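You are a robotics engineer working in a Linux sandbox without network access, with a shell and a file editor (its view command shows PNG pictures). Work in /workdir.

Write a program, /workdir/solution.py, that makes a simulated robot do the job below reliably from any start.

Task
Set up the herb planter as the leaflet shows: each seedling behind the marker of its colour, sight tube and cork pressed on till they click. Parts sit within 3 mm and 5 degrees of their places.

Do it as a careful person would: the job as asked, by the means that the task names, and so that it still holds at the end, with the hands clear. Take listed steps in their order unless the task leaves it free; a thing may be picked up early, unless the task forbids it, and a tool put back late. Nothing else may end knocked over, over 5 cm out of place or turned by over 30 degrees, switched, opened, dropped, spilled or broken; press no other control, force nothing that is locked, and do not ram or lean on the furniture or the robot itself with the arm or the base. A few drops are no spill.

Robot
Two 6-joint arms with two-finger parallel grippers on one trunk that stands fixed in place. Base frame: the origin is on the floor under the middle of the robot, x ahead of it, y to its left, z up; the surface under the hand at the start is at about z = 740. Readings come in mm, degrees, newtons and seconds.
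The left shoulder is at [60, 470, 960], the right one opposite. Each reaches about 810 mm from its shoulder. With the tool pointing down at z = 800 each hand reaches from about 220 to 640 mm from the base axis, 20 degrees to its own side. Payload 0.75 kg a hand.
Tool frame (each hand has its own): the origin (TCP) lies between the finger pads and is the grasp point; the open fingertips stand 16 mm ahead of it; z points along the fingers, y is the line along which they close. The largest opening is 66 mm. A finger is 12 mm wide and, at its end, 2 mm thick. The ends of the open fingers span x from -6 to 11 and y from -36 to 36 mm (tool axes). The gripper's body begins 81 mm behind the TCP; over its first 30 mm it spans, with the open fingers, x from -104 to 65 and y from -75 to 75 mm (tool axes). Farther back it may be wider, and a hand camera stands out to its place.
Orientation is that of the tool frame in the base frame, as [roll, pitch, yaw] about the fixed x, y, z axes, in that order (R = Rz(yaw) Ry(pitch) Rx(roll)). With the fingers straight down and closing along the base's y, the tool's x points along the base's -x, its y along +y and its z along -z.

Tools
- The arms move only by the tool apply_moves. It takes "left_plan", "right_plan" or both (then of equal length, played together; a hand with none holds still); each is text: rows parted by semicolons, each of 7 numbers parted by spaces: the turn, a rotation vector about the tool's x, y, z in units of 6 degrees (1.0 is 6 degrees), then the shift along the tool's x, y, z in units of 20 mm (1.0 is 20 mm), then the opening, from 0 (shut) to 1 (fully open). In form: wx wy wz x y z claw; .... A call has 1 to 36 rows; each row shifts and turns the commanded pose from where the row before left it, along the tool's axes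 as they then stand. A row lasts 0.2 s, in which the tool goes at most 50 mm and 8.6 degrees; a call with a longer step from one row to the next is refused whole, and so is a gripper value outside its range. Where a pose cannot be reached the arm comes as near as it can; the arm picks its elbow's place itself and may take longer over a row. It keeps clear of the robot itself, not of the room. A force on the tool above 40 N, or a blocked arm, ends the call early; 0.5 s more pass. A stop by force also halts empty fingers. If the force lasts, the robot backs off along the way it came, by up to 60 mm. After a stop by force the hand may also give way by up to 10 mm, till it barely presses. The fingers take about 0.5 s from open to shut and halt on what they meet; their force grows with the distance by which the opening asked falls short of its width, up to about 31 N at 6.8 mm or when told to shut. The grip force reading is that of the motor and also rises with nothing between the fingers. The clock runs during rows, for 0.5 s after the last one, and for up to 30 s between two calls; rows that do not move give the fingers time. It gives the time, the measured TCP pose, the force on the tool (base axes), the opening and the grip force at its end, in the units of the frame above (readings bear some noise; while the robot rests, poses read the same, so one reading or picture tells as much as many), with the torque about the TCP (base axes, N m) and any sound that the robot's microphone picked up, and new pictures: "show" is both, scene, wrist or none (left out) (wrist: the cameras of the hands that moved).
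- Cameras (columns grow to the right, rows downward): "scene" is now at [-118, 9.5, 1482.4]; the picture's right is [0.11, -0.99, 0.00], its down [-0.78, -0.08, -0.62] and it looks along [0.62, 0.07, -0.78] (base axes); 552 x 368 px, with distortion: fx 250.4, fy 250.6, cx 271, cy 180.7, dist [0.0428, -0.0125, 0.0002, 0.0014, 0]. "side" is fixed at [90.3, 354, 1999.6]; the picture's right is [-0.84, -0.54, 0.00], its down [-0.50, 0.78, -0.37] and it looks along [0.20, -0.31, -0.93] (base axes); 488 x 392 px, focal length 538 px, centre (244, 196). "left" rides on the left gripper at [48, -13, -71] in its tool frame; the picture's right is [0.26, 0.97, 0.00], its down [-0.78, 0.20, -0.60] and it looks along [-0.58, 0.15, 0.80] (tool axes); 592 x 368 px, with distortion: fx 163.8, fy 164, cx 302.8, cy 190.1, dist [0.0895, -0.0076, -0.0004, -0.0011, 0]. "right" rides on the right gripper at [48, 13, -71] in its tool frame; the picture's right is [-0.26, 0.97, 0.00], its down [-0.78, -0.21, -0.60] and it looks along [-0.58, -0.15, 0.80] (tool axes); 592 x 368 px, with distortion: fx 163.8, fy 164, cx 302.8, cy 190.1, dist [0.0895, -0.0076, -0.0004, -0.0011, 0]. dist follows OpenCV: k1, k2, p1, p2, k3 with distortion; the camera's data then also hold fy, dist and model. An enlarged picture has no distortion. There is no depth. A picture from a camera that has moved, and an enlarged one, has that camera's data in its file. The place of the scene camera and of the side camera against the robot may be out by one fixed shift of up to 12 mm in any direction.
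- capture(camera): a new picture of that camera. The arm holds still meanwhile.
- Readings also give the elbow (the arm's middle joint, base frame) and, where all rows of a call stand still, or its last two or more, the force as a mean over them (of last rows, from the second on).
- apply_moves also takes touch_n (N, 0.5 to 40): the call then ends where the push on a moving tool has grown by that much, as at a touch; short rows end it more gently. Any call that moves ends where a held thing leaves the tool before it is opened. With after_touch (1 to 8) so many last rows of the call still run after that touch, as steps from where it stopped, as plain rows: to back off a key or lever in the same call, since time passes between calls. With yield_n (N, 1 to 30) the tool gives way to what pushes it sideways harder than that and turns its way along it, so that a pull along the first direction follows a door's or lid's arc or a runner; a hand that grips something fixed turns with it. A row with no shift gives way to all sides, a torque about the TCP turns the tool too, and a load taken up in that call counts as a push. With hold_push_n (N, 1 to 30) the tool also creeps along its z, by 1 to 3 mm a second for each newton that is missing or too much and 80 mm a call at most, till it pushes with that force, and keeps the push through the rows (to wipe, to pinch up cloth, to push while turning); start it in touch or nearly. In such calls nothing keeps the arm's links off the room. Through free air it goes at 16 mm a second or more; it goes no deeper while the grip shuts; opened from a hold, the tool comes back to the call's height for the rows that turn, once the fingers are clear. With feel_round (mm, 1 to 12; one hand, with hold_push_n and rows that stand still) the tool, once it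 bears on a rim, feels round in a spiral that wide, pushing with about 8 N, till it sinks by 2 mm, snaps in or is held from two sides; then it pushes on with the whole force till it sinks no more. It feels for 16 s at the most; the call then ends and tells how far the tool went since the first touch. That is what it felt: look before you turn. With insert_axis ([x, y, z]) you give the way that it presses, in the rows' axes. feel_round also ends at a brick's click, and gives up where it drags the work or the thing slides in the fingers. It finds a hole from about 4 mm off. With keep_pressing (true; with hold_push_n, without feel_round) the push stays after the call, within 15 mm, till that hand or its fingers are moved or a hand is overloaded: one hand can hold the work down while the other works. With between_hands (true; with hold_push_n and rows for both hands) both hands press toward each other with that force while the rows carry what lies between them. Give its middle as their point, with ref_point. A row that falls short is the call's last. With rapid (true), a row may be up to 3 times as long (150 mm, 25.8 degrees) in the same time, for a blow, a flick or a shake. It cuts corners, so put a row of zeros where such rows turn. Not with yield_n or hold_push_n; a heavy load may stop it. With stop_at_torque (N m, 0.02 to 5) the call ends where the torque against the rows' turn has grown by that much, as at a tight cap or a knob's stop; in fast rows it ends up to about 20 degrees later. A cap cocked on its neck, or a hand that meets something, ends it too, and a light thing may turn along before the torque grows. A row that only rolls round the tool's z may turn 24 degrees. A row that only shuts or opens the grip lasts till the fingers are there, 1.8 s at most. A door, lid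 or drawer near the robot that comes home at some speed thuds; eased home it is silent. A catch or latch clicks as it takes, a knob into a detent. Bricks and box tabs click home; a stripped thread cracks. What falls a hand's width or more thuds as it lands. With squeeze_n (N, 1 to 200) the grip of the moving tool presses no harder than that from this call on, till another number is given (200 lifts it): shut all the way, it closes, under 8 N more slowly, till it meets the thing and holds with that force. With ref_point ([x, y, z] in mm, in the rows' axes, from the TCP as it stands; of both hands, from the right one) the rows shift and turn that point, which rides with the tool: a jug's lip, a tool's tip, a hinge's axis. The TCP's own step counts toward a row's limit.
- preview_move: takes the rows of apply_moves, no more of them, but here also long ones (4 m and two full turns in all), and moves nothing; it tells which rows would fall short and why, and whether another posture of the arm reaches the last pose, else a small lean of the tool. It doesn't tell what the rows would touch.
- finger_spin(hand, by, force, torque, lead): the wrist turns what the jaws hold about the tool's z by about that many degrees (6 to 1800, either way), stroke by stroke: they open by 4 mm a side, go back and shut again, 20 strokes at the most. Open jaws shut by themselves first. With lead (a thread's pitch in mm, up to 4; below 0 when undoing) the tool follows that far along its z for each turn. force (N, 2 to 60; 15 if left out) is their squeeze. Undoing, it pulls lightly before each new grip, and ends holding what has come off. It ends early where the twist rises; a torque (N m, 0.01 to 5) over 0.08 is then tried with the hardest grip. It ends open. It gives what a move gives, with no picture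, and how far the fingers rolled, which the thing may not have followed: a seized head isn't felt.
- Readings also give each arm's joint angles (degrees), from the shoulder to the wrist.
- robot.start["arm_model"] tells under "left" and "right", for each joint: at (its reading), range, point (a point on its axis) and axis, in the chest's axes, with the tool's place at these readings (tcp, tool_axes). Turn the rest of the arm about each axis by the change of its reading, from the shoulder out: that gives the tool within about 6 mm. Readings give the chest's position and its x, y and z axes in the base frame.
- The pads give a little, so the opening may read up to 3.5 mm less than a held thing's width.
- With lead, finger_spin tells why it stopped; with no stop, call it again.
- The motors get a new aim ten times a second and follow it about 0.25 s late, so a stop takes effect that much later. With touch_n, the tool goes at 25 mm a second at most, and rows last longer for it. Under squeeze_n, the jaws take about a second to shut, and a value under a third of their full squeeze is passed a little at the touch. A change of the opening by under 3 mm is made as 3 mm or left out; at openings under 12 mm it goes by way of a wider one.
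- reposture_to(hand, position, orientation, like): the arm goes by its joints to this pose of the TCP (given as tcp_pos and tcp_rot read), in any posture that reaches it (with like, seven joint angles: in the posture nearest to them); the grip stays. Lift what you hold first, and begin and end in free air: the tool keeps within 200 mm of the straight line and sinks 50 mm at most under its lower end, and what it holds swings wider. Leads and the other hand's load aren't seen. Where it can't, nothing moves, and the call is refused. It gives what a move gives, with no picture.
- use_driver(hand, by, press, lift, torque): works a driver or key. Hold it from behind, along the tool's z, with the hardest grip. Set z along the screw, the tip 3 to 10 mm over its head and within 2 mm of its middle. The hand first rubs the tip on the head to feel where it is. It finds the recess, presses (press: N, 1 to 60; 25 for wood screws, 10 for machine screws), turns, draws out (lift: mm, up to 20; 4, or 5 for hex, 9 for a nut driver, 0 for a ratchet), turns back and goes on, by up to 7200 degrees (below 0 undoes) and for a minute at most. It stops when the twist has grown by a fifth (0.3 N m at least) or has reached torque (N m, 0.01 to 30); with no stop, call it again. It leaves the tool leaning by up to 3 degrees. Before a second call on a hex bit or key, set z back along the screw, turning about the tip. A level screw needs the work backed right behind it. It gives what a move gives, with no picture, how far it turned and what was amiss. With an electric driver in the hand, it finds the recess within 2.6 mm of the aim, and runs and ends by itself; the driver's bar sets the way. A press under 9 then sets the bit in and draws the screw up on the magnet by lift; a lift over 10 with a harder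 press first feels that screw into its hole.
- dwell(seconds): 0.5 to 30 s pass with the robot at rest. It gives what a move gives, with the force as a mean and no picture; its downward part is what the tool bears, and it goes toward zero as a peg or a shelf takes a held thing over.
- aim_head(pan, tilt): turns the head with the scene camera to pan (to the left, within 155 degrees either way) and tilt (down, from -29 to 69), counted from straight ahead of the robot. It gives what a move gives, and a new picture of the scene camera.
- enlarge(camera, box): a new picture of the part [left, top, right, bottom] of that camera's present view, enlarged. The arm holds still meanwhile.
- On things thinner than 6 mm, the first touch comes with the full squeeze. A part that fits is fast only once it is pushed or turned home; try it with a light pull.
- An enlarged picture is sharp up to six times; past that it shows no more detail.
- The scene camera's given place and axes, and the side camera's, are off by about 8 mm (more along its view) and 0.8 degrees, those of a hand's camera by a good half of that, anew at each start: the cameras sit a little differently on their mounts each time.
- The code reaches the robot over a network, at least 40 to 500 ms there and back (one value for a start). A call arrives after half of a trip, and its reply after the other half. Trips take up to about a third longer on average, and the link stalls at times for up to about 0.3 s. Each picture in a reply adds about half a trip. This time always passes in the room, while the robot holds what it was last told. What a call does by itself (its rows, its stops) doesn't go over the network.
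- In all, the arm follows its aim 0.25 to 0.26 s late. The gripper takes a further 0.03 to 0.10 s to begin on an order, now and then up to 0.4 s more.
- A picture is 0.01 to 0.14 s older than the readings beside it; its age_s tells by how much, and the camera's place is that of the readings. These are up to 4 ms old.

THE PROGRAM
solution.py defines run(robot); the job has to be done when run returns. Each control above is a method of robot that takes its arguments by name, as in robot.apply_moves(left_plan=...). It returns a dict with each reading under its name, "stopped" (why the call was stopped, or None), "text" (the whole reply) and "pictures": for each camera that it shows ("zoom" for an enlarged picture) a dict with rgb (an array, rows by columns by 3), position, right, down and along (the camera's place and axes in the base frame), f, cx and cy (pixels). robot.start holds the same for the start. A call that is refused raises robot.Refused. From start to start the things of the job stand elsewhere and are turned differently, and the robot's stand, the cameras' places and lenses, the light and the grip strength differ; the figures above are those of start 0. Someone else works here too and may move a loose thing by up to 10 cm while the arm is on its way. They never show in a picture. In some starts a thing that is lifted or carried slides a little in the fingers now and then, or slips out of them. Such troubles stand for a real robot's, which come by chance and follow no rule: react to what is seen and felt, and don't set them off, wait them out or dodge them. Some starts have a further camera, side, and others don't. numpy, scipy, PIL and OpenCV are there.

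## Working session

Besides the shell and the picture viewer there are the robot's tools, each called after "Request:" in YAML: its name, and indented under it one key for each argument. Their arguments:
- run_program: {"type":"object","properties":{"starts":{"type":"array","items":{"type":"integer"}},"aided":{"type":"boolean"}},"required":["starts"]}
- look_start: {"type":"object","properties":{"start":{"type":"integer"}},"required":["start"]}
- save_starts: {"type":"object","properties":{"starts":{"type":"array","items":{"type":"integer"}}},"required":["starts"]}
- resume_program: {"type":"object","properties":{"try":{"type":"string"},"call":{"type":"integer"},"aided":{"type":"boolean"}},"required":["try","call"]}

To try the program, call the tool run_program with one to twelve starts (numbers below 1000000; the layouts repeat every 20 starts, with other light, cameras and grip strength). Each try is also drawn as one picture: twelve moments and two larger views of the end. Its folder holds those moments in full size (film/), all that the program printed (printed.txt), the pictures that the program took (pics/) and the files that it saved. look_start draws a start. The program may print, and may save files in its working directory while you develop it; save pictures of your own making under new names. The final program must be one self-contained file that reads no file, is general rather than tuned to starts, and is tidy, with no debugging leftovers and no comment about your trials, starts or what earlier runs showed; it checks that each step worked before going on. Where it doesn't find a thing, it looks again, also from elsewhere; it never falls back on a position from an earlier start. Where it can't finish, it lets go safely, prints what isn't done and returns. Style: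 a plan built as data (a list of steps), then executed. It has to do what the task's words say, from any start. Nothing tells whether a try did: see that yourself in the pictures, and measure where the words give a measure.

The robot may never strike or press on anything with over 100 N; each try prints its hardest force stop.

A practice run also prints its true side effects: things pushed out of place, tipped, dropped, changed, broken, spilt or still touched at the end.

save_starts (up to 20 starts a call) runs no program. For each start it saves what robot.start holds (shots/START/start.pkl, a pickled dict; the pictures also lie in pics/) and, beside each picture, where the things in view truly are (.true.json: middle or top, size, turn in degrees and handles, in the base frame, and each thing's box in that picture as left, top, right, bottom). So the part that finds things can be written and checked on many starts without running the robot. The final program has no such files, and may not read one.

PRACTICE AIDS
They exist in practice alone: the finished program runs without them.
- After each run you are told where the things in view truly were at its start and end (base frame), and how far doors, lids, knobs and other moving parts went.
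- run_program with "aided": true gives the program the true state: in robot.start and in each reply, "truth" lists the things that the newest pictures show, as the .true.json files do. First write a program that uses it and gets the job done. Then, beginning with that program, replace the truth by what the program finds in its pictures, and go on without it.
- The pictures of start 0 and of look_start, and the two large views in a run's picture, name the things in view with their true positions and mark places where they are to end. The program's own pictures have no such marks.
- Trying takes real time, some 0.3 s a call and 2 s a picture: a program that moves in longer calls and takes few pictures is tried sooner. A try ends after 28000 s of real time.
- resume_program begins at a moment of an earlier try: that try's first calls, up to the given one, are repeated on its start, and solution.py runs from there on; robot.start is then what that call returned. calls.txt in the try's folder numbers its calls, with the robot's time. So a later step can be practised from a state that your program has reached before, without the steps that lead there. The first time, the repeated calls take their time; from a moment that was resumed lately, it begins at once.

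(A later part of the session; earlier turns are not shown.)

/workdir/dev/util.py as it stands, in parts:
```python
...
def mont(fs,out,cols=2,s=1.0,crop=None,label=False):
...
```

```bash
cd /workdir && cat src/45_bench.py src/50_hand.py
```

```text
# ---------------------------------------------------------------------------------- the map

SHOWN = 0.55
STANDING = (1, 1, 0, 0, 0, 0.5)
HEAD_SLACK = (14, 14, 14, 0.8, 0.8, 0.8)


class Part:
    """A thing on the bench. step is the step that put it in its place, if any did."""

    def __init__(self, name, frame=None):
        self.name, self.kind, self.pose, self.step = name, KINDS[name], frame, None

    def body(self, slack=None, used=True):
        return Body(self.kind.shape, self.pose, slack, used=used)


def lattice(frame, half, step):
    """Points step apart on a level rectangle about the frame's origin."""
    xs, ys = (np.arange(-size, size + 0.1, step) for size in half)
    return carry(frame, [(x, y, 0) for x in xs for y in ys])


def yaws(middle, reach, step):
    return [upright((0, 0, 0), middle + yaw) for yaw in np.arange(-reach, reach + 0.1, step)]


def enlarged(robot, camera, view, bearer, points):
    """An enlarged view of the same camera that just shows the points."""
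    pixels = view.project(carry(inverse(bearer), points))
    low, high = pixels.min(axis=0), pixels.max(axis=0)
    half = view.size / 2 * np.clip(((high - low) / view.size).max(), 1 / 6, 0.9)
    middle = ((low + high) / 2).clip(half, view.size - half)
    box = [int(value) for value in (*(middle - half), *(middle + half))]
    return View(robot.enlarge(camera=camera, box=box)['pictures']['zoom'], view.mount)


def box_corners(low, high):
    return np.array([(x, y, z) for x in (low[0], high[0]) for y in (low[1], high[1])
                     for z in (low[2], high[2])], float)


def colour_of(view, camera, body, others):
    """The herb colour that is most like what the view shows of a seedling's cup or a marker."""
    colours = [colour for colour, _ in HERBS.values()]
    points = np.random.default_rng(0).uniform(body.shape.low, body.shape.high, (200, 3))
    points = carry(body.before(camera), points)
    depth, stuff, _ = trace([body], camera, np.zeros(3), unit(points), 'table')
    shown = np.isin(stuff, [STUFF[colour] for colour in colours]) \
        & (depth < trace(others, camera, np.zeros(3), unit(points), 'table')[0])
    if not shown.any():
        return None
    seen = np.median(tint(tones(view.sample(view.project(points[None, shown]))))[0], axis=0)
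    return min(colours, key=lambda colour: norm(seen - tint(TONES[STUFF[colour]])))


class Bench:
    """Where the parts are, as the head camera sees them. The trough sets the map's frame."""

    def __init__(self, robot):
        self.robot, self.fix = robot, np.eye(4)
        names = ['trough', 'board'] + [step.kind for step in PLAN]
        self.parts = [Part(name) for name in sorted(names, key=list(KINDS).index)]
        self.trough, self.board = self.parts[:2]

    def known(self, *besides):
        return [part for part in self.parts if part.pose is not None and part not in besides]

    def placed(self, name):
        """The part that the step of this name has put in place."""
        bases = {'trough': self.trough, 'board': self.board}
        return {**bases, **{part.step.name: part for part in self.known() if part.step}}.get(name)

    def seat(self, step):
        return self.placed(step.base).pose @ pose(step.at)

    def ground(self, points):
        """The points, brought to the height of the board or of the table round it."""
        inside = (np.abs(carry(inverse(self.board.pose), points)[:, :2]) < BOARD[:2]).all(axis=1)
        return np.c_[points[:, :2], self.board.pose[2, 3] - BOARD[2] * ~inside]

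    def find_kit(self):
        """Turns the head till it sees the trough, and finds the board under that."""
        area = lattice(pose((520, 0, TABLE + BOARD[2])), (260, 400), 8)
        for pan, tilt in ((0, 52), (0, 42), (25, 48), (-25, 48)):
            view = View(self.robot.aim_head(pan=pan, tilt=tilt)['pictures']['scene'])
            score, frame = scan(view, view.given, self.trough.kind.shape, yaws(0, 45, 5), area,
                                8)[0]
            if score < 0.4:
                continue
            view = enlarged(self.robot, 'scene', view, view.given,
                            carry(frame, box_corners((-300, -300, 0), (120, 300, 0))))
            trough = Body(self.trough.kind.shape, frame, (6, 6, 0, 0, 0, 3))
            fit([view], view.given, np.zeros(6), [trough], (12, 5))
            camera = fit([view], view.given, HEAD_SLACK, [trough], (5, 3, 2))[0]
            if trough.support > SHOWN:
                self.trough.pose, self.fix = trough.pose, camera @ inverse(view.given)
                self.find(self.board, view, camera)
            if self.board.pose is not None:
                return
        raise Trouble('the planter kit is not in sight')

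    def guesses(self, part, view, camera):
        """Likely poses of a part that stands somewhere on or near the board."""
        shape, yaw = part.kind.shape, yaw_of(self.trough.pose)
        if part is self.trough or part is self.board:
            places = lattice(self.trough.pose, (150, 150), 6)
            return [frame for _, frame in scan(view, camera, shape, yaws(yaw, 24, 3), places, 6)]
        sockets = [self.board.pose @ pose((*socket, 0)) for socket in part.kind.sockets]
        step, turns = (3, yaws(0, 0, 1)) if part.kind.round else (5, yaws(yaw, 40, 2.5))
        places = self.ground(lattice(self.board.pose, BOARD[:2] + 60, step))
        for other in self.known(self.board, part):
            foot = carry(inverse(other.pose), places + 2 * UP)
            places = places[other.kind.shape.clearance(foot) > 3]
        return sockets + [frame for _, frame in scan(view, camera, shape, turns, places, step)]

    def find(self, part, view, camera):
        """Searches the view for a part, and sets its pose if it shows."""
        others, tried, best = [other.body(used=False) for other in self.known(part)], [], None
        for frame in self.guesses(part, view, camera):
            if len(tried) < 5 and all(norm(frame[:3, 3] - place) > 12 for place in tried):
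                tried.append(frame[:3, 3])
                body = Body(part.kind.shape, frame, np.multiply(STANDING, 3))
                fit([view], camera, np.zeros(6), others + [body], (5, 3, 2))
                if body.seen > 12 and (best is None or body.support > best.support) \
                        and part.kind.colour in (None, colour_of(view, camera, body, others)):
                    best = body
        part.pose, part.step = best.pose if best and best.support > SHOWN else None, None

    def refit(self, views, camera, slack):
        """Refines the camera's and the known parts' poses. Returns the parts that do not show."""
        parts = self.known()
        bodies = [part.body(None if part is self.board else
                            (1.5, 1.5, 1.5, 1, 1, 1) if part.step else STANDING)
                  for part in parts]
        camera = fit(views, camera, slack, bodies, (5, 3, 2))[0]
        self.fix = camera @ inverse(views[0].given)
        for part, body in zip(parts, bodies):
            part.pose = body.pose
        self.supports = {(part.step.name if part.step else part.name + str(i)): '%.2f' % body.support for i, (part, body) in enumerate(zip(parts, bodies))}
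        return [part for part, body in zip(parts, bodies)
                if body.seen > 12 and body.support < SHOWN - 0.1]

    def survey(self):
        """Checks each part's place and searches for those that are not where they were."""
        if self.board.pose is None:
            self.find_kit()
        view = View(self.robot.capture(camera='scene')['pictures']['scene'])
        corner = (*(BOARD[:2] + 50), 0)
        views = [enlarged(self.robot, 'scene', view, self.fix @ view.given, carry(frame, corners))
                 for frame, corners in (
                     (self.board.pose, box_corners(np.negative(corner), corner)),
                     (self.trough.pose, box_corners((-55, -160, 0), (40, 160, 110))))]
        first = len(self.known()) == 2
        slack = HEAD_SLACK if first else (1, 1, 1, 0.1, 0.1, 0.1)
        for part in self.refit(views, self.fix @ view.given, slack):
            part.pose = part.pose if part in (self.trough, self.board) else None
        missing = [part for part in self.parts if part.pose is None]
        for part in missing:
            self.find(part, views[0], self.fix @ view.given)
        if missing:
            self.refit(views, self.fix @ view.given, slack)
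# ---------------------------------------------------------------------------------- hands

class Gauge:
    """Learns, as a Kalman filter, where the tool truly is for given joint readings.

    The unknowns are an offset of each joint, one of the tool and one of the whole arm.
    """

    def __init__(self, chain):
        self.chain = chain
        self.joints, self.tool, self.base = np.zeros(6), np.eye(4), pose(chain.shoulder)
        self.doubt = np.diag(np.array([3] * 6 + [3, 3, 3, 2, 2, 2, 20, 20, 12, 1, 1, 1.0]) ** 2)

    def _stand(self):
        return self.base @ pose(-self.chain.shoulder)

    def pose(self, angles):
        return self._stand() @ self.chain.links(angles + self.joints)[0] @ self.tool

    def solve(self, goal, angles):
        angles, miss = self.chain.solve(inverse(self._stand()) @ goal @ inverse(self.tool),
                                        angles + self.joints)
        return angles - self.joints, miss

    def arm(self, goal):
        """The line from the shoulder to the wrist with the tool at goal."""
        return carry(goal @ inverse(self.tool), self.chain.wrist) - self.base[:3, 3]

    def _slopes(self, angles):
        tool, slopes = self.chain.slopes(angles + self.joints)
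        whole = np.eye(6)
        whole[:3, 3:] = np.radians(np.cross(np.eye(3), tool[:3, 3] - self.chain.shoulder)).T
        return np.hstack([slopes, np.kron(np.eye(2), tool[:3, :3]), whole])

    def spread(self, angles):
        slopes = self._slopes(angles)
        return np.sqrt(np.diag(slopes @ self.doubt @ slopes.T))

    def loosen(self, shift, spin):
        self.doubt[6:12, 6:12] += np.diag([shift ** 2] * 3 + [spin ** 2] * 3)

    def learn(self, angles, seen, doubt):
        slopes, miss = self._slopes(angles), step_between(self.pose(angles), seen)
        gain = self.doubt @ slopes.T @ np.linalg.inv(slopes @ self.doubt @ slopes.T + doubt)
        step = gain @ miss
        likeliest = nudged(self.pose(angles), slopes @ step)
        self.joints, self.base = self.joints + step[:6], nudged(self.base, step[12:])
        self.tool = self.tool @ inverse(self.pose(angles)) @ likeliest
        self.doubt = self.doubt - gain @ slopes @ self.doubt


class Hand:
    """One arm with its gripper. It is steered by its joints, whose friction is made up for."""

    PLAY = np.array([0.14, 0.68, 0.38, 0.1, 0.1, 0.17])
    STIFFNESS = np.radians([43, 265, 227, 10, 45, 10]) * 1000
    WIDEST = 66.0
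    LONGEST = 594.0

    def __init__(self, robot, side):
        self.robot, self.side = robot, side
        self.chain = Chain(robot.start, side)
        self.gauge = Gauge(self.chain)
        self.read(robot.start)
        self.aim, self.sag, self.opening = self.angles, np.zeros(6), self.WIDEST
        self.mount = inverse(self.read_pose) @ View(robot.start['pictures'][side]).given
        self.home = pose((300, 400 * np.sign(self.chain.shoulder[1]), 1020), tool_axes(0, 0))
        self.part, self.hold, self.held_gap = None, None, 0.0
        self.parked, self.calibrated, self.heard = False, False, ''

    def read(self, reply):
        def value(name):
            return reply[f'{self.side}_{name}']

        self.read_pose = pose(value('tcp_pos'), Rotation.from_euler(
            'xyz', value('tcp_rot'), degrees=True).as_matrix())
        self.angles = self.chain.solve(self.read_pose, np.array(value('joint angles'))[JOINTS])[0]
        self.gap, self.force = value('finger_gap'), np.array(value('contact_force'))

    @property
    def pose(self):
        return self.gauge.pose(self.angles)

    @property
    def holds(self):
        return self.part is not None and self.gap > max(self.held_gap - 4, 1.5)

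    def command(self, aims, rest=1, **options):
        """Sends the arm through these joint angles, a row each."""
        frames = [self.chain.links(angles)[0] for angles in [self.aim, *aims]]
        steps = [inverse(a) @ b for a, b in zip(frames, frames[1:])] + [np.eye(4)] * rest
        rows = '; '.join(' '.join(f'{value:.5f}' for value in (
            *turn_of(step[:3, :3]) / 6, *step[:3, 3] / 20, self.opening / self.WIDEST))
            for step in steps)
        before = self.read_pose
        reply = self.robot.apply_moves(**{f'{self.side}_plan': rows, 'show': 'none'}, **options)
        self.read(reply)
        way = norm(step_between(before, self.read_pose) * (1, 1, 1, 3, 3, 3))
        self.gauge.loosen(0.15 + 0.004 * way, 0.05 + 0.001 * way)
        self.aim = self.angles + self.sag if reply['stopped'] else [self.aim, *aims][-1]
        self.heard, self.parked = self.heard + reply['text'], False
        if self.part is not None and not self.holds:
            raise Trouble(f'the {self.part.name} has slipped out of the {self.side} hand')
        if reply['stopped']:
            raise Trouble(reply['stopped'])

    def follow(self, path, free=True):
        """Moves through a list of joint angles. In free air it learns how the joints sag."""
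        start = self.angles
        strain = ((self.aim - start - self.sag) / self.PLAY).clip(-1.3, 1.3)
        aims = []
        for before, after in zip([start, *path], path):
            strain = np.clip(strain + (after - before) / 0.06, np.minimum(strain, -1),
                             np.maximum(strain, 1))
            if not aims:
                aims.append(before + self.sag + 0.8 * strain * self.PLAY)
            aims.append(after + self.sag + strain * self.PLAY)
        for first in range(0, len(aims), 34):
            self.command(aims[first:first + 34])
        if free:
            lag = self.aim - self.angles
            moved = (np.abs(self.angles - start) > 0.15) & (np.abs(strain) >= 1)
            self.sag = self.sag + 0.5 * moved * (lag - np.sign(strain) * self.PLAY - self.sag)
            self.sag = self.sag.clip(lag - 1.3 * self.PLAY, lag + 1.3 * self.PLAY)

    def joints_at(self, goal, near):
        angles, miss = self.gauge.solve(goal, near)
        if miss > 1 or angles[2] < 13.5:
            raise Trouble(f'the {self.side} hand cannot reach that far')
        return angles

    def line(self, angles, goal, pace):
        """The joint angles along the straight way from angles to goal, at most pace mm apart."""
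        start, path = self.gauge.pose(angles), [angles]
        step = step_between(start, goal)
        for share in np.linspace(0, 1, int(max(norm(step[:3]) / pace, norm(step[3:]) / 5)) + 2)[1:]:
            path.append(self.joints_at(nudged(start, share * step), path[-1]))
        return path[1:]

    def swing(self, angles, goal, pace):
        """The joint angles along the way to goal on which each joint turns evenly."""
        arm = self.gauge.arm(goal)
        waist = np.degrees(np.arctan2(arm[1], arm[0])) - self.chain.bearing
        end = self.joints_at(goal, np.array([-waist, 30, 70, 0, 50, -waist - 45]) * 1.0)
        shares = np.linspace(0, 1, 9)
        frames = [self.gauge.pose(angles + share * (end - angles)) for share in shares]
        steps = np.array([step_between(a, b) for a, b in zip(frames, frames[1:])])
        count = 8 * max(np.linalg.norm(steps[:, :3], axis=1).max() / pace,
                        np.linalg.norm(steps[:, 3:], axis=1).max() / 6)
        return [angles + share * (end - angles) for share in np.linspace(0, 1, int(count) + 2)[1:]]

    def move(self, goal, pace=10, free=True):
        self.follow(self.line(self.angles, goal, pace), free)

    def miss(self, goal, point):
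        """How far a point that rides with the tool is from where it would be at goal."""
        return carry(self.pose, point) - carry(goal, point)

    def settle(self, goal, point, within):
        """Moves to goal again and again, till the riding point is within that much of its line."""
        for _ in range(6):
            miss = self.miss(goal, point)
            if norm(miss[:2]) < within and abs(miss[2]) < 1.3 \
                    and norm(step_between(self.pose, goal)[3:]) < 0.8:
                break
            self.move(goal)

    def push(self, goal, force):
        """Bears down with that force, as the joints' stiffness tells, on the way to goal."""
        angles = self.joints_at(goal, self.angles)
        torques = np.degrees(self.chain.slopes(angles)[1][2]) * -force
        aim = angles + self.sag + torques / self.STIFFNESS \
            + np.tanh(torques / self.STIFFNESS / 0.3) * self.PLAY
        self.command([self.aim + share * (aim - self.aim) for share in (0.25, 0.5, 0.75, 1)], 2)

    def relax(self):
        """Takes the strain off the joints, so that the hand stays put when it lets go."""
        aim = self.angles + self.sag
        self.command([self.aim + share * (aim - self.aim) for share in (0.35, 0.7, 1)])

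    def set_fingers(self, opening, **options):
        self.opening = min(opening, self.WIDEST)
        self.command([], 3, **options)
```

```bash
cd /workdir && cat src/55_reach.py dev/lib.py dev/util.py dev/t15.py; cat dev/t14.py | head -30
```

```text
# ---------------------------------------------------------------------------------- reach

PAD = np.array([2.0, 0.0, 12.0])
LIFT = 28.0
HOVER = 10.0


def tool_axes(heading, tilt):
    """The tool's axes when its fingers point down, tilted out toward heading."""
    return turn([0, 0, heading]) @ turn([0, -tilt, 0]) @ np.diag([-1.0, 1, -1])


def wires(pairs, spacing):
    return np.vstack([np.linspace(a, b, int(norm(np.subtract(b, a)) / spacing) + 2)
                      for a, b in pairs])


def cage(low, high):
    corners = box_corners(low, high)
    return [(a, b) for a in corners for b in corners if (a < b).sum() == 1 and (a > b).sum() == 0]


FINGER = wires([((-2.8, 0, 16), (-26, 6.6, -50)), ((6.9, 0, 16), (12, 6.6, -50)),
                ((-2.8, 2.9, 16), (-26, 24, -50)), ((6.9, 2.9, 16), (21, 30, -50)),
                ((2, 2.9, 16), (0, 28, -50)), ((33, 6, -48), (33, 31, -48)),
                ((33, 6, -60), (33, 31, -60))], 3)
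HOUSING = wires(cage((-30, -75, -111), (30, 75, -81)) + cage((-104, -35, -140), (-30, 35, -81))
                + cage((42, -25, -95), (65, 25, -65)) + cage((-35, -35, -200), (35, 35, -111)), 9)


def clearances(bench, points, others):
    """The least distance of the points from each of the other parts."""
    gaps = []
    for other in others:
        shape, local = other.kind.shape, carry(inverse(other.pose), points)
        near = ((local > shape.low - 30) & (local < shape.high + 30)).all(axis=1)
        gaps.append(shape.clearance(local[near]).min() if near.any() else 30.0)
    return np.array(gaps + [(points[:, 2] - bench.board.pose[2, 3] + BOARD[2]).min()])


def housing_clearances(bench, tool, others):
    """As clearances, for the gripper's body, which also keeps off the leaflet and other kits."""
    points = carry(tool, HOUSING)
    local = carry(inverse(bench.board.pose), points)
    beside = np.maximum(local[:, 2] - 35, BOARD[1] + 20 - np.abs(local[:, 1]))
    behind = BOARD[0] + 35 + 0.15 * local[:, 2] - local[:, 0]
    return np.r_[clearances(bench, points, others), beside.min(), behind.min()]


def fingers_at(tool, gap):
    return carry(tool, np.vstack(finger_points(FINGER, gap)))


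@dataclass(eq=False)
class Leg:
    """One carry by one hand: take and leave are its poses in the frames of the part and the seat."""
    hand: Hand
    step: Step
    width: float
    take: np.ndarray
    leave: np.ndarray
    cost: float


def rise_over(kind):
    """How far the hand rises from its grip till its fingertips are over the part."""
    return kind.shape.high[2] - kind.low + 8


def grasps(bench, hand, part, frame, rise, spare):
    """For each grip and tilt, the cost and pose of the hand's best way to hold the part at frame.

    The hand has to be able to rise from there, and its fingers to open by spare.
    """
    kind, others, found = part.kind, bench.known(part), {}
    outward = frame[:3, 3] - hand.gauge.base[:3, 3]
    outward = np.degrees(np.arctan2(outward[1], outward[0])) - yaw_of(frame)
    for (y, heading, width), tilt in product(kind.grips, range(10, 46 if kind.round else 71, 5)):
        for swerve in (0, -15, 15, -30, 30, -50, 50) if kind.round else (0,):
            axes = tool_axes(outward + swerve if kind.round else heading, tilt)
            lowest = (FINGER @ axes[2]).min()
            local = pose((0, y, kind.low - lowest) - axes @ PAD * (1, 1, 0), axes)
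            tool = frame @ local
            stretch = max(norm(hand.gauge.arm(raised(tool, height))) for height in (0, rise))
            cost = np.exp((stretch - hand.LONGEST) / 10) + ((tilt - 25) / 45) ** 2 \
                + (swerve / 80) ** 2 + abs(heading or 0) / 12
            best = found.get((y, heading, tilt), (np.inf,))[0]
            if stretch > hand.LONGEST or cost > best:
                continue
            fingers = clearances(bench, fingers_at(tool, min(width + spare, hand.WIDEST)), others)
            housing = housing_clearances(bench, tool, others)
            cost += np.exp(-fingers / 2.5).sum() + 2 * np.exp(-housing / 6).sum()
            if fingers.min() > 0.8 and housing.min() > 5 and cost < best:
                found[y, heading, tilt] = (cost, local, width)
    return found


def best_leg(bench, hands, part, frame, step):
    """The cheapest way for one hand to bring the part from frame to the step's place, if any."""
    legs, rise = [], rise_over(part.kind)
    for hand in hands:
        leaves = grasps(bench, hand, part, bench.seat(step), max(rise, step.clear + HOVER), 8)
        takes = grasps(bench, hand, part, frame, max(rise, LIFT), 14) if leaves else {}
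        legs += [Leg(hand, step, width, local, leaves[key][1], cost + leaves[key][0])
                 for key, (cost, local, width) in takes.items() if key in leaves]
    return min(legs, key=lambda leg: leg.cost, default=None)


def stops(bench, part):
    """Steps to places where the part could wait: free sockets, or free spots on the board."""
    if part.kind.sockets:
        places = [replace(step, name='stop', kind=part.name) for step in PLAN
                  if step.base == 'trough' and KINDS[step.kind].sockets == part.kind.sockets]
    else:
        places = [Step('stop', part.name, 'board', tuple(spot), 0, 5)
                  for spot in lattice(np.eye(4), BOARD[:2] - 35, 45)]
    others = bench.known(part, bench.board, *[bench.trough] * bool(part.kind.sockets))
    return [step for step in places if clearances(
        bench, carry(bench.seat(step), part.kind.shape.cloud()), others)[:-1].min(initial=30) > 12]


def first_leg(bench, hands, part, step):
    """The next carry toward the step's place: straight there, or to a stop between the hands."""
    direct = best_leg(bench, hands, part, part.pose, step)
    if direct:
        return direct
    routes = []
    for stop in stops(bench, part):
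        second = best_leg(bench, hands, part, bench.seat(stop), step)
        first = second and best_leg(bench, hands, part, part.pose, stop)
        if first:
            routes.append(replace(first, cost=first.cost + second.cost + 2))
    return min(routes, key=lambda leg: leg.cost, default=None)


def way_to(bench, hand, goal):
    """Three stretches of joint angles (up, across, down) that keep clear of all that is mapped."""
    others, ways = bench.known(hand.part), []

    def over(frame, height):
        frame = raised(frame, max(height - frame[2, 3], 0))
        while norm(hand.gauge.arm(frame)) > hand.LONGEST:
            frame = pose(frame[:3, 3] - 3 * unit(hand.gauge.arm(frame) * (1, 1, 0)), frame[:3, :3])
        return frame

    def gap(angles):
        tool = hand.gauge.pose(angles)
        points = fingers_at(tool, hand.gap if hand.part else max(hand.gap, hand.opening))
        if hand.part:
            points = np.vstack([points, carry(tool @ hand.hold, hand.part.kind.shape.cloud())])
        return min(clearances(bench, points, others).min(),
                   housing_clearances(bench, tool, others).min())

    lowest = min(hand.pose[2, 3], goal[2, 3])
    for height in np.arange(lowest + 10, lowest + 200, 20):
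        up = hand.line(hand.angles, over(hand.pose, height), 20)
        across = hand.swing(up[-1], over(goal, height), 30 if hand.part else 40)
        down = hand.line(across[-1], goal, 15)
        between = [(a + b) / 2 for a, b in zip([up[-1], *across], across)]
        least = min(min(map(gap, across + between)) - 8, *map(gap, up + down))
        ways.append((least, [up, across, down]))
        if least > 5:
            break
    return max(ways, key=lambda way: way[0])[1]
import glob, json, pickle, sys, os
import numpy as np
from PIL import Image
sys.path.insert(0,'/workdir/dev')
from util import mont
np.set_printoptions(precision=2, suppress=True, linewidth=200)
for f in sorted(glob.glob('/workdir/src/[1-8]*.py')):
    exec(compile(open(f).read(),f,'exec'),globals())
def loadpic(f):
    c=json.load(open(f[:-4]+'.json')); c['rgb']=np.array(Image.open(f).convert('RGB')); return c
def draw(view,camera,bodies,s=2,reach=3):
    im=cv2.resize(view.rgb.astype(np.uint8),None,fx=s,fy=s,interpolation=cv2.INTER_CUBIC)
    p=Probes(view,camera,bodies); p.search(reach)
    miss,trust=p.match(np.zeros(len(p.pixel)),1.0)
    for u,t in zip(p.pixel,trust):
        x,y=(u+0.5)*s-0.5
        cv2.circle(im,(int(round(x*16)),int(round(y*16))),14,(0,255,0) if t>0.45 else (255,0,255),-1,cv2.LINE_AA,4)
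    return im
def tcp(o,side): return pose(o[side+'_tcp_pos'],Rotation.from_euler('xyz',o[side+'_tcp_rot'],degrees=True).as_matrix())
from PIL import Image, ImageDraw
import numpy as np, json, glob, pickle
def mont(fs,out,cols=2,s=1.0,crop=None,label=False):
    ims=[]
    for f in fs:
        im = Image.open(f).convert('RGB') if isinstance(f,str) else Image.fromarray(f)
        if crop: im=im.crop(crop)
        im=im.resize((int(im.width*s),int(im.height*s)),Image.LANCZOS)
        if label and isinstance(f,str):
            d=ImageDraw.Draw(im); d.rectangle([0,0,170,12],fill='black'); d.text((2,0),'/'.join(f.split('/')[-3:]).replace('pics/',''),fill='yellow')
        ims.append(im)
    w=max(i.width for i in ims);h=max(i.height for i in ims)
    M=Image.new('RGB',(w*cols,h*((len(ims)+cols-1)//cols)))
    for k,im in enumerate(ims): M.paste(im,(w*(k%cols),h*(k//cols)))
    M.save(out)
from t14 import *
class Fake:
    def __init__(s,d): s.d=d;s.z=[d+'/pics/005_zoom.png']*2+[d+'/pics/006_zoom.png']
    def aim_head(s,**k): return {'pictures':{'scene':loadpic(s.d+'/pics/004_scene.png')}}
    capture=aim_head
    def enlarge(s,**k): return {'pictures':{'zoom':loadpic(s.z.pop(0))}}
if __name__=='__main__':
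  for d in sorted(glob.glob('../runs/00[789]*')+glob.glob('../runs/010*')):
    st=int(d.split('start')[1]);t=time.time()
    b=Bench(Fake(d));b.survey()
    print(st,'%.1fs'%(time.time()-t),b.board.pose[:3,3]-[*SHIFT[st%20],0],'%.2f'%yaw_of(b.board.pose),b.supports)
    out=[]
    for p in b.parts:
        if p.pose is None: out.append(p.name+' MISSING');continue
        n=p.name.replace(' seedling','').replace(' marker','m');rel=inverse(b.board.pose)@p.pose
        e=min((rel[:2,3]+[430,-5]-q for q in LAY[n]),key=norm);out.append('%s %.1f %.1f'%(n,*e)+(' %.1f'%yaw_of(rel) if not p.kind.round else ''))
    print('   ',' | '.join(out))
from lib import *
import time
SH={'trough':trough_shape(),'board':board_shape(),'deck':deck_shape(),'float':float_shape(),'tube':tube_shape(),'cork':cork_shape(),'pot':pot_shape()}
for h,(c,z) in HERBS.items(): SH[h]=seedling_shape(c,z);SH[h+'m']=marker_shape(c)
LAY=dict(trough=[(510,-5)],board=[(430,-5)],deck=[(394,-5)],pot=[(305,190),(305,107),(305,24)],basil=[(305,-123)],chives=[(305,-193)],parsley=[(305,-53)],basilm=[(530,-210)],parsleym=[(460,-210)],chivesm=[(390,-210)],cork=[(465,197)],float=[(390,195)],tube=[(535,195)])
SHIFT={0:(0,0),1:(0,0),2:(0,0),4:(0,0),5:(0,0),7:(0,0),15:(0,0),17:(0,0),3:(0,-50),9:(0,-50),13:(0,-50),14:(0,-100),18:(0,-100),8:(50,-50),16:(50,-50),11:(50,0),19:(50,0),10:(50,50),12:(50,50),6:(100,50)}
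def grid(c,half,step): return np.array([(c[0]+x,c[1]+y,752) for x in np.arange(-half[0],half[0]+.1,step) for y in np.arange(-half[1],half[1]+.1,step)])
if __name__=='__main__':
  for d in sorted(glob.glob('../runs/00[789]*')+glob.glob('../runs/010*'))[::2]:
    st=int(d.split('start')[1]);sh=np.array(SHIFT[st%20])
    v=View(loadpic(d+'/pics/005_zoom.png'));out=[]
    for n in SH:
        t=time.time();big=n in('trough','board','deck');step=6 if big else 3
        pl=grid(np.array([430,-5])+sh,(60,60) if n=='board' else (220,290),step)
        att=[upright((0,0,0),y) for y in (np.arange(-12,13,4) if big else [0])]
        f=scan(v,v.given,SH[n],att,pl,step);best=[]
        for s,T in f:
            if all(norm(T[:2,3]-b[1][:2,3])>20 for b in best): best.append((s,T))
        k=len(LAY[n]);e=[min(norm(T[:2,3]-sh-p) for p in LAY[n]) for s,T in best[:k]]
        out.append('%s %.2f/%.2f e%.0f %.1fs'%(n,best[k-1][0] if len(best)>=k else 0,best[k][0] if len(best)>k else 0,max(e),time.time()-t))
    print(st,' | '.join(out))
```

View /workdir/start0/pics/000_scene.png

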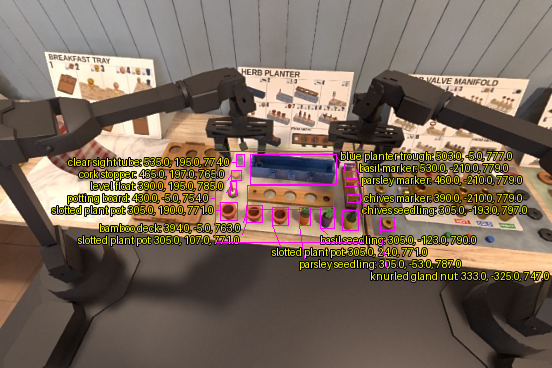

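```bash
cd /workdir && ls runs runs/005*/pics | head -80; cat dev/exp_head.py dev/exp3.py; ls pics
```

```text
runs:
001_start0
003_start0
004_start0
005_start0
005_start14
005_start6
006_start0
006_start14
006_start6
007_start0
007_start23
008_start26
008_start34
008_start48
008_start51
009_start62
010_start70

runs/005_start0/pics:
000_left.json
000_left.png
000_right.json
000_right.png
000_scene.json
000_scene.png
000_side.json
000_side.png
004_left.json
004_left.png
005_left.json
005_left.png
007_left.json
007_left.png
008_left.json
008_left.png
009_zoom.json
009_zoom.png
010_left.json
010_left.png
012_left.json
012_left.png
013_left.json
013_left.png
015_left.json
015_left.png
016_zoom.json
016_zoom.png
017_left.json
017_left.png
018_left.json
018_left.png
020_left.json
020_left.png
021_left.json
021_left.png
022_zoom.json
022_zoom.png
023_left.json
023_left.png
025_left.json
025_left.png
026_left.json
026_left.png
028_left.json
028_left.png
029_zoom.json
029_zoom.png
030_left.json
030_left.png
031_left.json
031_left.png
033_left.json
033_left.png
034_left.json
034_left.png
036_zoom.json
036_zoom.png
037_left.json
037_left.png
import os, sys, pickle, time
import numpy as np
from scipy.spatial.transform import Rotation as Rot
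np.set_printoptions(precision=1, suppress=True, linewidth=200)
LOG=[]
def strip(r):
    o={k:v for k,v in r.items() if k not in('pictures',)}
    o['pictures']={c:{k:v for k,v in p.items() if k!='rgb'} for c,p in (r.get('pictures') or {}).items()}
    return o
def down(yaw=0,pitch=0,roll=0):
    return Rot.from_euler('xyz',[roll,pitch,yaw],degrees=True).as_matrix()@np.diag([-1.,1,-1])
class Arm:
    def __init__(s,robot,side):
        s.robot=robot;s.side=side;s.read(robot.start);s.cp=s.p.copy();s.cR=s.R.copy();s.claw=1.0
    def read(s,r):
        s.r=r
        s.p=np.array(r[s.side+'_tcp_pos']);s.R=Rot.from_euler('xyz',r[s.side+'_tcp_rot'],degrees=True).as_matrix()
    def rows(s,p,R,step=30.,turn=7.,hold=0):
        d=np.array(p)-s.cp; w=Rot.from_matrix(s.cR.T@R).as_rotvec()
        n=max(1,int(np.ceil(np.linalg.norm(d)/step)),int(np.ceil(np.degrees(np.linalg.norm(w))/turn)))
        out=[];Rk=s.cR
        for k in range(n):
            out.append([*(np.degrees(w)/n/6),*(Rk.T@d/n/20),s.claw]); Rk=Rk@Rot.from_rotvec(w/n).as_matrix()
        out+= [[0]*6+[s.claw]]*hold
        return out
    def go(s,p,R=None,step=30.,hold=1,show=None,quiet=False,**kw):
        R=s.cR if R is None else R
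        rows=s.rows(p,R,step,hold=hold)
        txt=';'.join(' '.join('%.5f'%v for v in r) for r in rows)
        if show: kw['show']=show
        r=s.robot.apply_moves(**{s.side+'_plan':txt},**kw)
        s.cp=np.array(p,float);s.cR=R;s.read(r)
        o=strip(r);o['cmd']=(s.side,s.cp.copy(),s.cR.copy());LOG.append(o)
        if not quiet: print(s.side,'cmd',s.cp,'err',s.p-s.cp,'rot',np.degrees(Rot.from_matrix(s.R@s.cR.T).as_rotvec()),'F',r[s.side+'_contact_force'],'q',r[s.side+'_joint angles'],r['stopped'],'t',r['t'])
        return r
def save():
    pickle.dump(LOG,open('log.pkl','wb'))
def proj(c,P):
    d=np.array(P,float)-c['position']
    x,y=d@c['right']/(d@c['along']),d@c['down']/(d@c['along'])
    if c.get('dist') is not None:
        k1,k2,p1,p2,k3=c['dist'];r2=x*x+y*y;g=1+k1*r2+k2*r2*r2
        x,y=x*g+2*p1*x*y+p2*(r2+2*x*x),y*g+p1*(r2+2*y*y)+2*p2*x*y
    return np.array([c['cx']+c['f']*x,c['cy']+c.get('fy',c['f'])*y])
def zoom(robot,name,c,P,z):
    u=proj(c,P);h,w=c['rgb'].shape[:2]
    b=[u[0]-w/z/2,u[1]-h/z/2,u[0]+w/z/2,u[1]+h/z/2]
    r=robot.enlarge(camera=name,box=[int(round(v)) for v in b]);LOG.append(strip(r));return r
def run(robot):
    np.set_printoptions(precision=2)
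    H=Hand(robot,'left');G=Hand(robot,'right')
    H.move(pose([300,400,1020],down(0)),35);G.move(pose([300,-400,1020],down(0)),35)
    r=robot.aim_head(pan=0,tilt=52);c=r['pictures']['scene']
    T={t['name']:np.array(t['centre']) for t in r['truth']['things']} if isinstance(r['truth'],dict) else {t['name']:np.array(t['centre']) for t in r['truth']}
    B=T['bamboo deck']+[36,0,-11]
    zoom(robot,'scene',c,B+[-10,0,20],3.0)
    for d in ((60,110),(60,-110),(-70,120),(-70,-120)): zoom(robot,'scene',c,B+[*d,20],5.5)
    P=np.array([440,80,900]);yaw=np.degrees(np.arctan2(P[1]-470,P[0]-60));g=pose(P,down(yaw,-28))
    H.move(g,30);H.move(g);log=[]
    for j,st in ((5,.1),(4,.06),(0,.04),(3,.1),(2,.08)):
        H.command([H.aim+np.eye(6)[j]*1.5]);q0=H.angles;a0=H.aim
        for k in range(30):
            H.command([H.aim+np.eye(6)[j]*st*(1 if k<20 else -1)]);log.append((j,H.aim-a0,H.angles-q0))
    pickle.dump(log,open('creep.pkl','wb'))
```

```bash
cd /workdir && python3 -c "
import sys;sys.path.insert(0,'dev')
from util import mont
mont(['runs/007_start0/pics/005_zoom.png','runs/005_start0/pics/005_left.png','runs/005_start0/pics/008_left.png','runs/005_start0/pics/015_left.png'],'pics/m.png',2,1.4)
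"; sed -n 1,60p dev/exp1.py; python3 -c "
import pickle
L=pickle.load(open('/workdir/runs/005_start0/log.pkl','rb'))
print(L[1]['text']);print(L[1].keys());print(L[-1].get('truth'))"
```

```text
def run(robot):
    L=Arm(robot,'left');R=Arm(robot,'right')
    L.go([300,400,1020],down(0),quiet=True);R.go([300,-400,1020],down(0),quiet=True)
    r=robot.aim_head(pan=0,tilt=52);c=r['pictures']['scene']
    T={t['name']:np.array(t['centre']) for t in r['truth']['things']} if isinstance(r['truth'],dict) else {t['name']:np.array(t['centre']) for t in r['truth']}
    B=T['bamboo deck']+[36,0,-11]
    zoom(robot,'scene',c,B+[-10,0,20],3.0)
    for d in ((60,110),(60,-110),(-70,120),(-70,-120)): zoom(robot,'scene',c,B+[*d,20],5.5)
    C=Chain(robot.start,'left')
    def q():
        q0=np.array(L.r['left_joint angles'])[JOINTS];return C.solve(pose(L.p,L.R),q0)[0]
    P=B+[0,130,170]
    L.go(P,down(-42,-25),hold=2)
    cj=C.solve(pose(L.cp,L.cR),q())[0];qp=q()
    np.set_printoptions(precision=2)
    for d,hold in [(3,1),(0,2),(.3,1),(.3,1),(-.3,1),(-.3,1),(-.3,1),(-.3,1),(-.3,1),(-.3,1),(-3,1),(-.2,1),(.3,0),(.3,0),(.3,0),(.3,0),(.3,0),(.3,0),(0,5)]:
        cj=cj+d*np.array([1,1,1,1,1,1]);Tt=C.links(cj)[0]
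        r=L.go(Tt[:3,3],Tt[:3,:3],hold=hold,quiet=True);qq=q()
        print(d,'dq',qq-qp,'c-q',cj-qq,r['left_contact_force'],r['left_torque']);qp=qq
    print(robot.preview_move(left_plan='0 0 0 0 0 1 1')['text'])
    L.claw=0
    P=B+[-10,110,45]*np.array([1,1,1])
    P=B+[15,60,60]
    L.go(P+[0,0,60],down(-45,-25));L.go(P,hold=2)
    r=L.go(P-[0,0,70],step=5,touch_n=5);print(r['text'])
    for k in range(2):
        r=robot.apply_moves(left_plan='0 0 0 0 0 0 0;0 0 0 0 0 0 0');L.read(r);print('still',L.p,r['left_contact_force'],r.get('left_mean force'),r['left_torque'])
    Rc=L.cR
    def rel(d,n=2,**kw):
        v=Rc.T@np.array(d,float)/20/n
        r=robot.apply_moves(left_plan=';'.join(['0 0 0 %.4f %.4f %.4f 0'%tuple(v)]*n+['0 0 0 0 0 0 0']*2),**kw);L.read(r)
        print('rel',d,L.p,r['left_tcp_rot'],r['left_contact_force'],r['left_torque'],r['stopped'],r['t']);return r
    for k in range(4): rel([0,0,-6])
    for k in range(7): rel([0,0,6])
    ax=[float(v) for v in Rc.T@[0,0,-1]]
    try:
        r=robot.apply_moves(left_plan=';'.join(['0 0 0 0 0 0 0']*15),hold_push_n=15,insert_axis=ax);L.read(r);print(r['text'])
    except robot.Refused as e: print('refused',e)
    rel([0,0,0]);rel([0,0,40])
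    r=robot.apply_moves(left_plan=';'.join(['0 0 0 0 0 0 0']*3));rel([0,0,-20])
    try:
        r=robot.apply_moves(left_plan=';'.join(['0 0 0 0 0 0 0']*5),hold_push_n=20,insert_axis=ax,feel_round=2);L.read(r);print(r['text'])
    except robot.Refused as e: print('refused',e)
    rel([0,0,0]);rel([0,0,40]);rel([0,0,60])
    save()
t: 2.6
left_tcp_pos: [329.4, 125.5, 1012.7]
left_tcp_rot: [179.4, -0.6, 179.8]
left_contact_force: [0.0, 0.1, -0.3]
left_torque: [-0.03, -0.02, 0.01]
left_finger_gap: 65.9
left_grip_force: 0.1
left_joint angles: [51.9, 16.2, 0.0, 77.4, 0.1, 87.3, 51.7]
left_elbow: [147.0, 359.0, 1231.1]
right_tcp_pos: [301.9, -399.9, 1019.4]
right_tcp_rot: [179.4, 0.0, -180.0]
right_contact_force: [3.3, 0.1, 0.7]
right_torque: [0.01, -0.08, 0.0]
right_finger_gap: 65.9
right_grip_force: 0.1
right_joint angles: [15.8, -19.8, 0.0, 118.1, 0.6, 81.6, 15.6]
right_elbow: [15.9, -482.0, 1262.0]
right joints allow a turn about the tool's z of: [160.0, -190.0]
chest position: [-0.1, -0.1, 959.9]
chest axes: [[1.0, 0.0, 0.0], [0.0, 1.0, 0.0], [0.0, 0.0, 1.0]]
head pan, tilt: [6.1, 51.6]
dict_keys(['stopped', 'text', 't', 'left_tcp_pos', 'left_tcp_rot', 'left_contact_force', 'left_torque', 'left_finger_gap', 'left_grip_force', 'left_joint angles', 'left_elbow', 'right_tcp_pos', 'right_tcp_rot', 'right_contact_force', 'right_torque', 'right_finger_gap', 'right_grip_force', 'right_joint angles', 'right_elbow', "right joints allow a turn about the tool's z of", 'chest position', 'chest axes', 'head pan, tilt', 'truth', 'pictures', 'cmd'])
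[{'name': 'level float', 'centre': [390.0, 195.0, 785.0], 'size': [20.0, 20.0, 66.0], 'yaw': -90.0, 'tilt': 0, 'foot_top_z': [752.0, 818.0]}, {'name': 'bamboo deck', 'centre': [394.0, -5.0, 763.0], 'size': [290.0, 60.0, 23.0], 'yaw': -90.0, 'tilt': 0, 'foot_top_z': [752.0, 775.0]}, {'name': 'slotted plant pot', 'centre': [305.0, 190.0, 771.0], 'size': [52.0, 52.0, 38.0], 'yaw': -90.0, 'tilt': 0, 'foot_top_z': [752.0, 790.0]}, {'name': 'basil seedling', 'centre': [305.0, -123.0, 790.0], 'size': [33.0, 33.0, 77.0], 'yaw': -90.0, 'tilt': 0, 'foot_top_z': [752.0, 829.0]}, {'name': 'basil marker', 'centre': [530.0, -210.0, 779.0], 'size': [36.0, 4.0, 54.0], 'yaw': -90.0, 'tilt': 0, 'foot_top_z': [752.0, 806.0]}, {'name': 'slotted plant pot', 'centre': [305.0, 107.0, 771.0], 'size': [52.0, 52.0, 38.0], 'yaw': -90.0, 'tilt': 0, 'foot_top_z': [752.0, 790.0]}, {'name': 'chives seedling', 'centre': [305.0, -193.0, 797.0], 'size': [33.0, 33.0, 90.0], 'yaw': -90.0, 'tilt': 0, 'foot_top_z': [752.0, 842.0]}, {'name': 'chives marker', 'centre': [390.0, -210.0, 779.0], 'size': [36.0, 4.0, 54.0], 'yaw': -90.0, 'tilt': 0, 'foot_top_z': [752.0, 806.0]}, {'name': 'slotted plant pot', 'centre': [305.0, 24.0, 771.0], 'size': [52.0, 52.0, 38.0], 'yaw': -90.0, 'tilt': 0, 'foot_top_z': [752.0, 790.0]}, {'name': 'parsley seedling', 'centre': [305.0, -53.0, 787.0], 'size': [33.0, 33.0, 70.0], 'yaw': -90.0, 'tilt': 0, 'foot_top_z': [752.0, 822.0]}, {'name': 'parsley marker', 'centre': [460.0, -210.0, 779.0], 'size': [36.0, 4.0, 54.0], 'yaw': -90.0, 'tilt': 0, 'foot_top_z': [752.0, 806.0]}, {'name': 'clear sight tube', 'centre': [535.0, 195.0, 774.0], 'size': [26.0, 26.0, 45.0], 'yaw': -90.0, 'tilt': 0, 'foot_top_z': [752.0, 797.0]}, {'name': 'cork stopper', 'centre': [465.0, 197.0, 765.0], 'size':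 [32.0, 32.0, 26.0], 'yaw': -90.0, 'tilt': 0, 'foot_top_z': [752.0, 778.0]}, {'name': 'knurled gland nut', 'centre': [333.0, -325.0, 747.0], 'size': [38.0, 38.0, 15.0], 'yaw': -90.0, 'tilt': 0, 'foot_top_z': [740.0, 755.0]}, {'name': 'green index cap', 'centre': [312.0, -502.0, 747.0], 'size': [19.0, 19.0, 14.0], 'yaw': -90.0, 'tilt': 0, 'foot_top_z': [740.0, 754.0]}, {'name': 'knurled gland nut', 'centre': [402.0, -325.0, 747.0], 'size': [38.0, 38.0, 15.0], 'yaw': -90.0, 'tilt': 0, 'foot_top_z': [740.0, 755.0]}]
```

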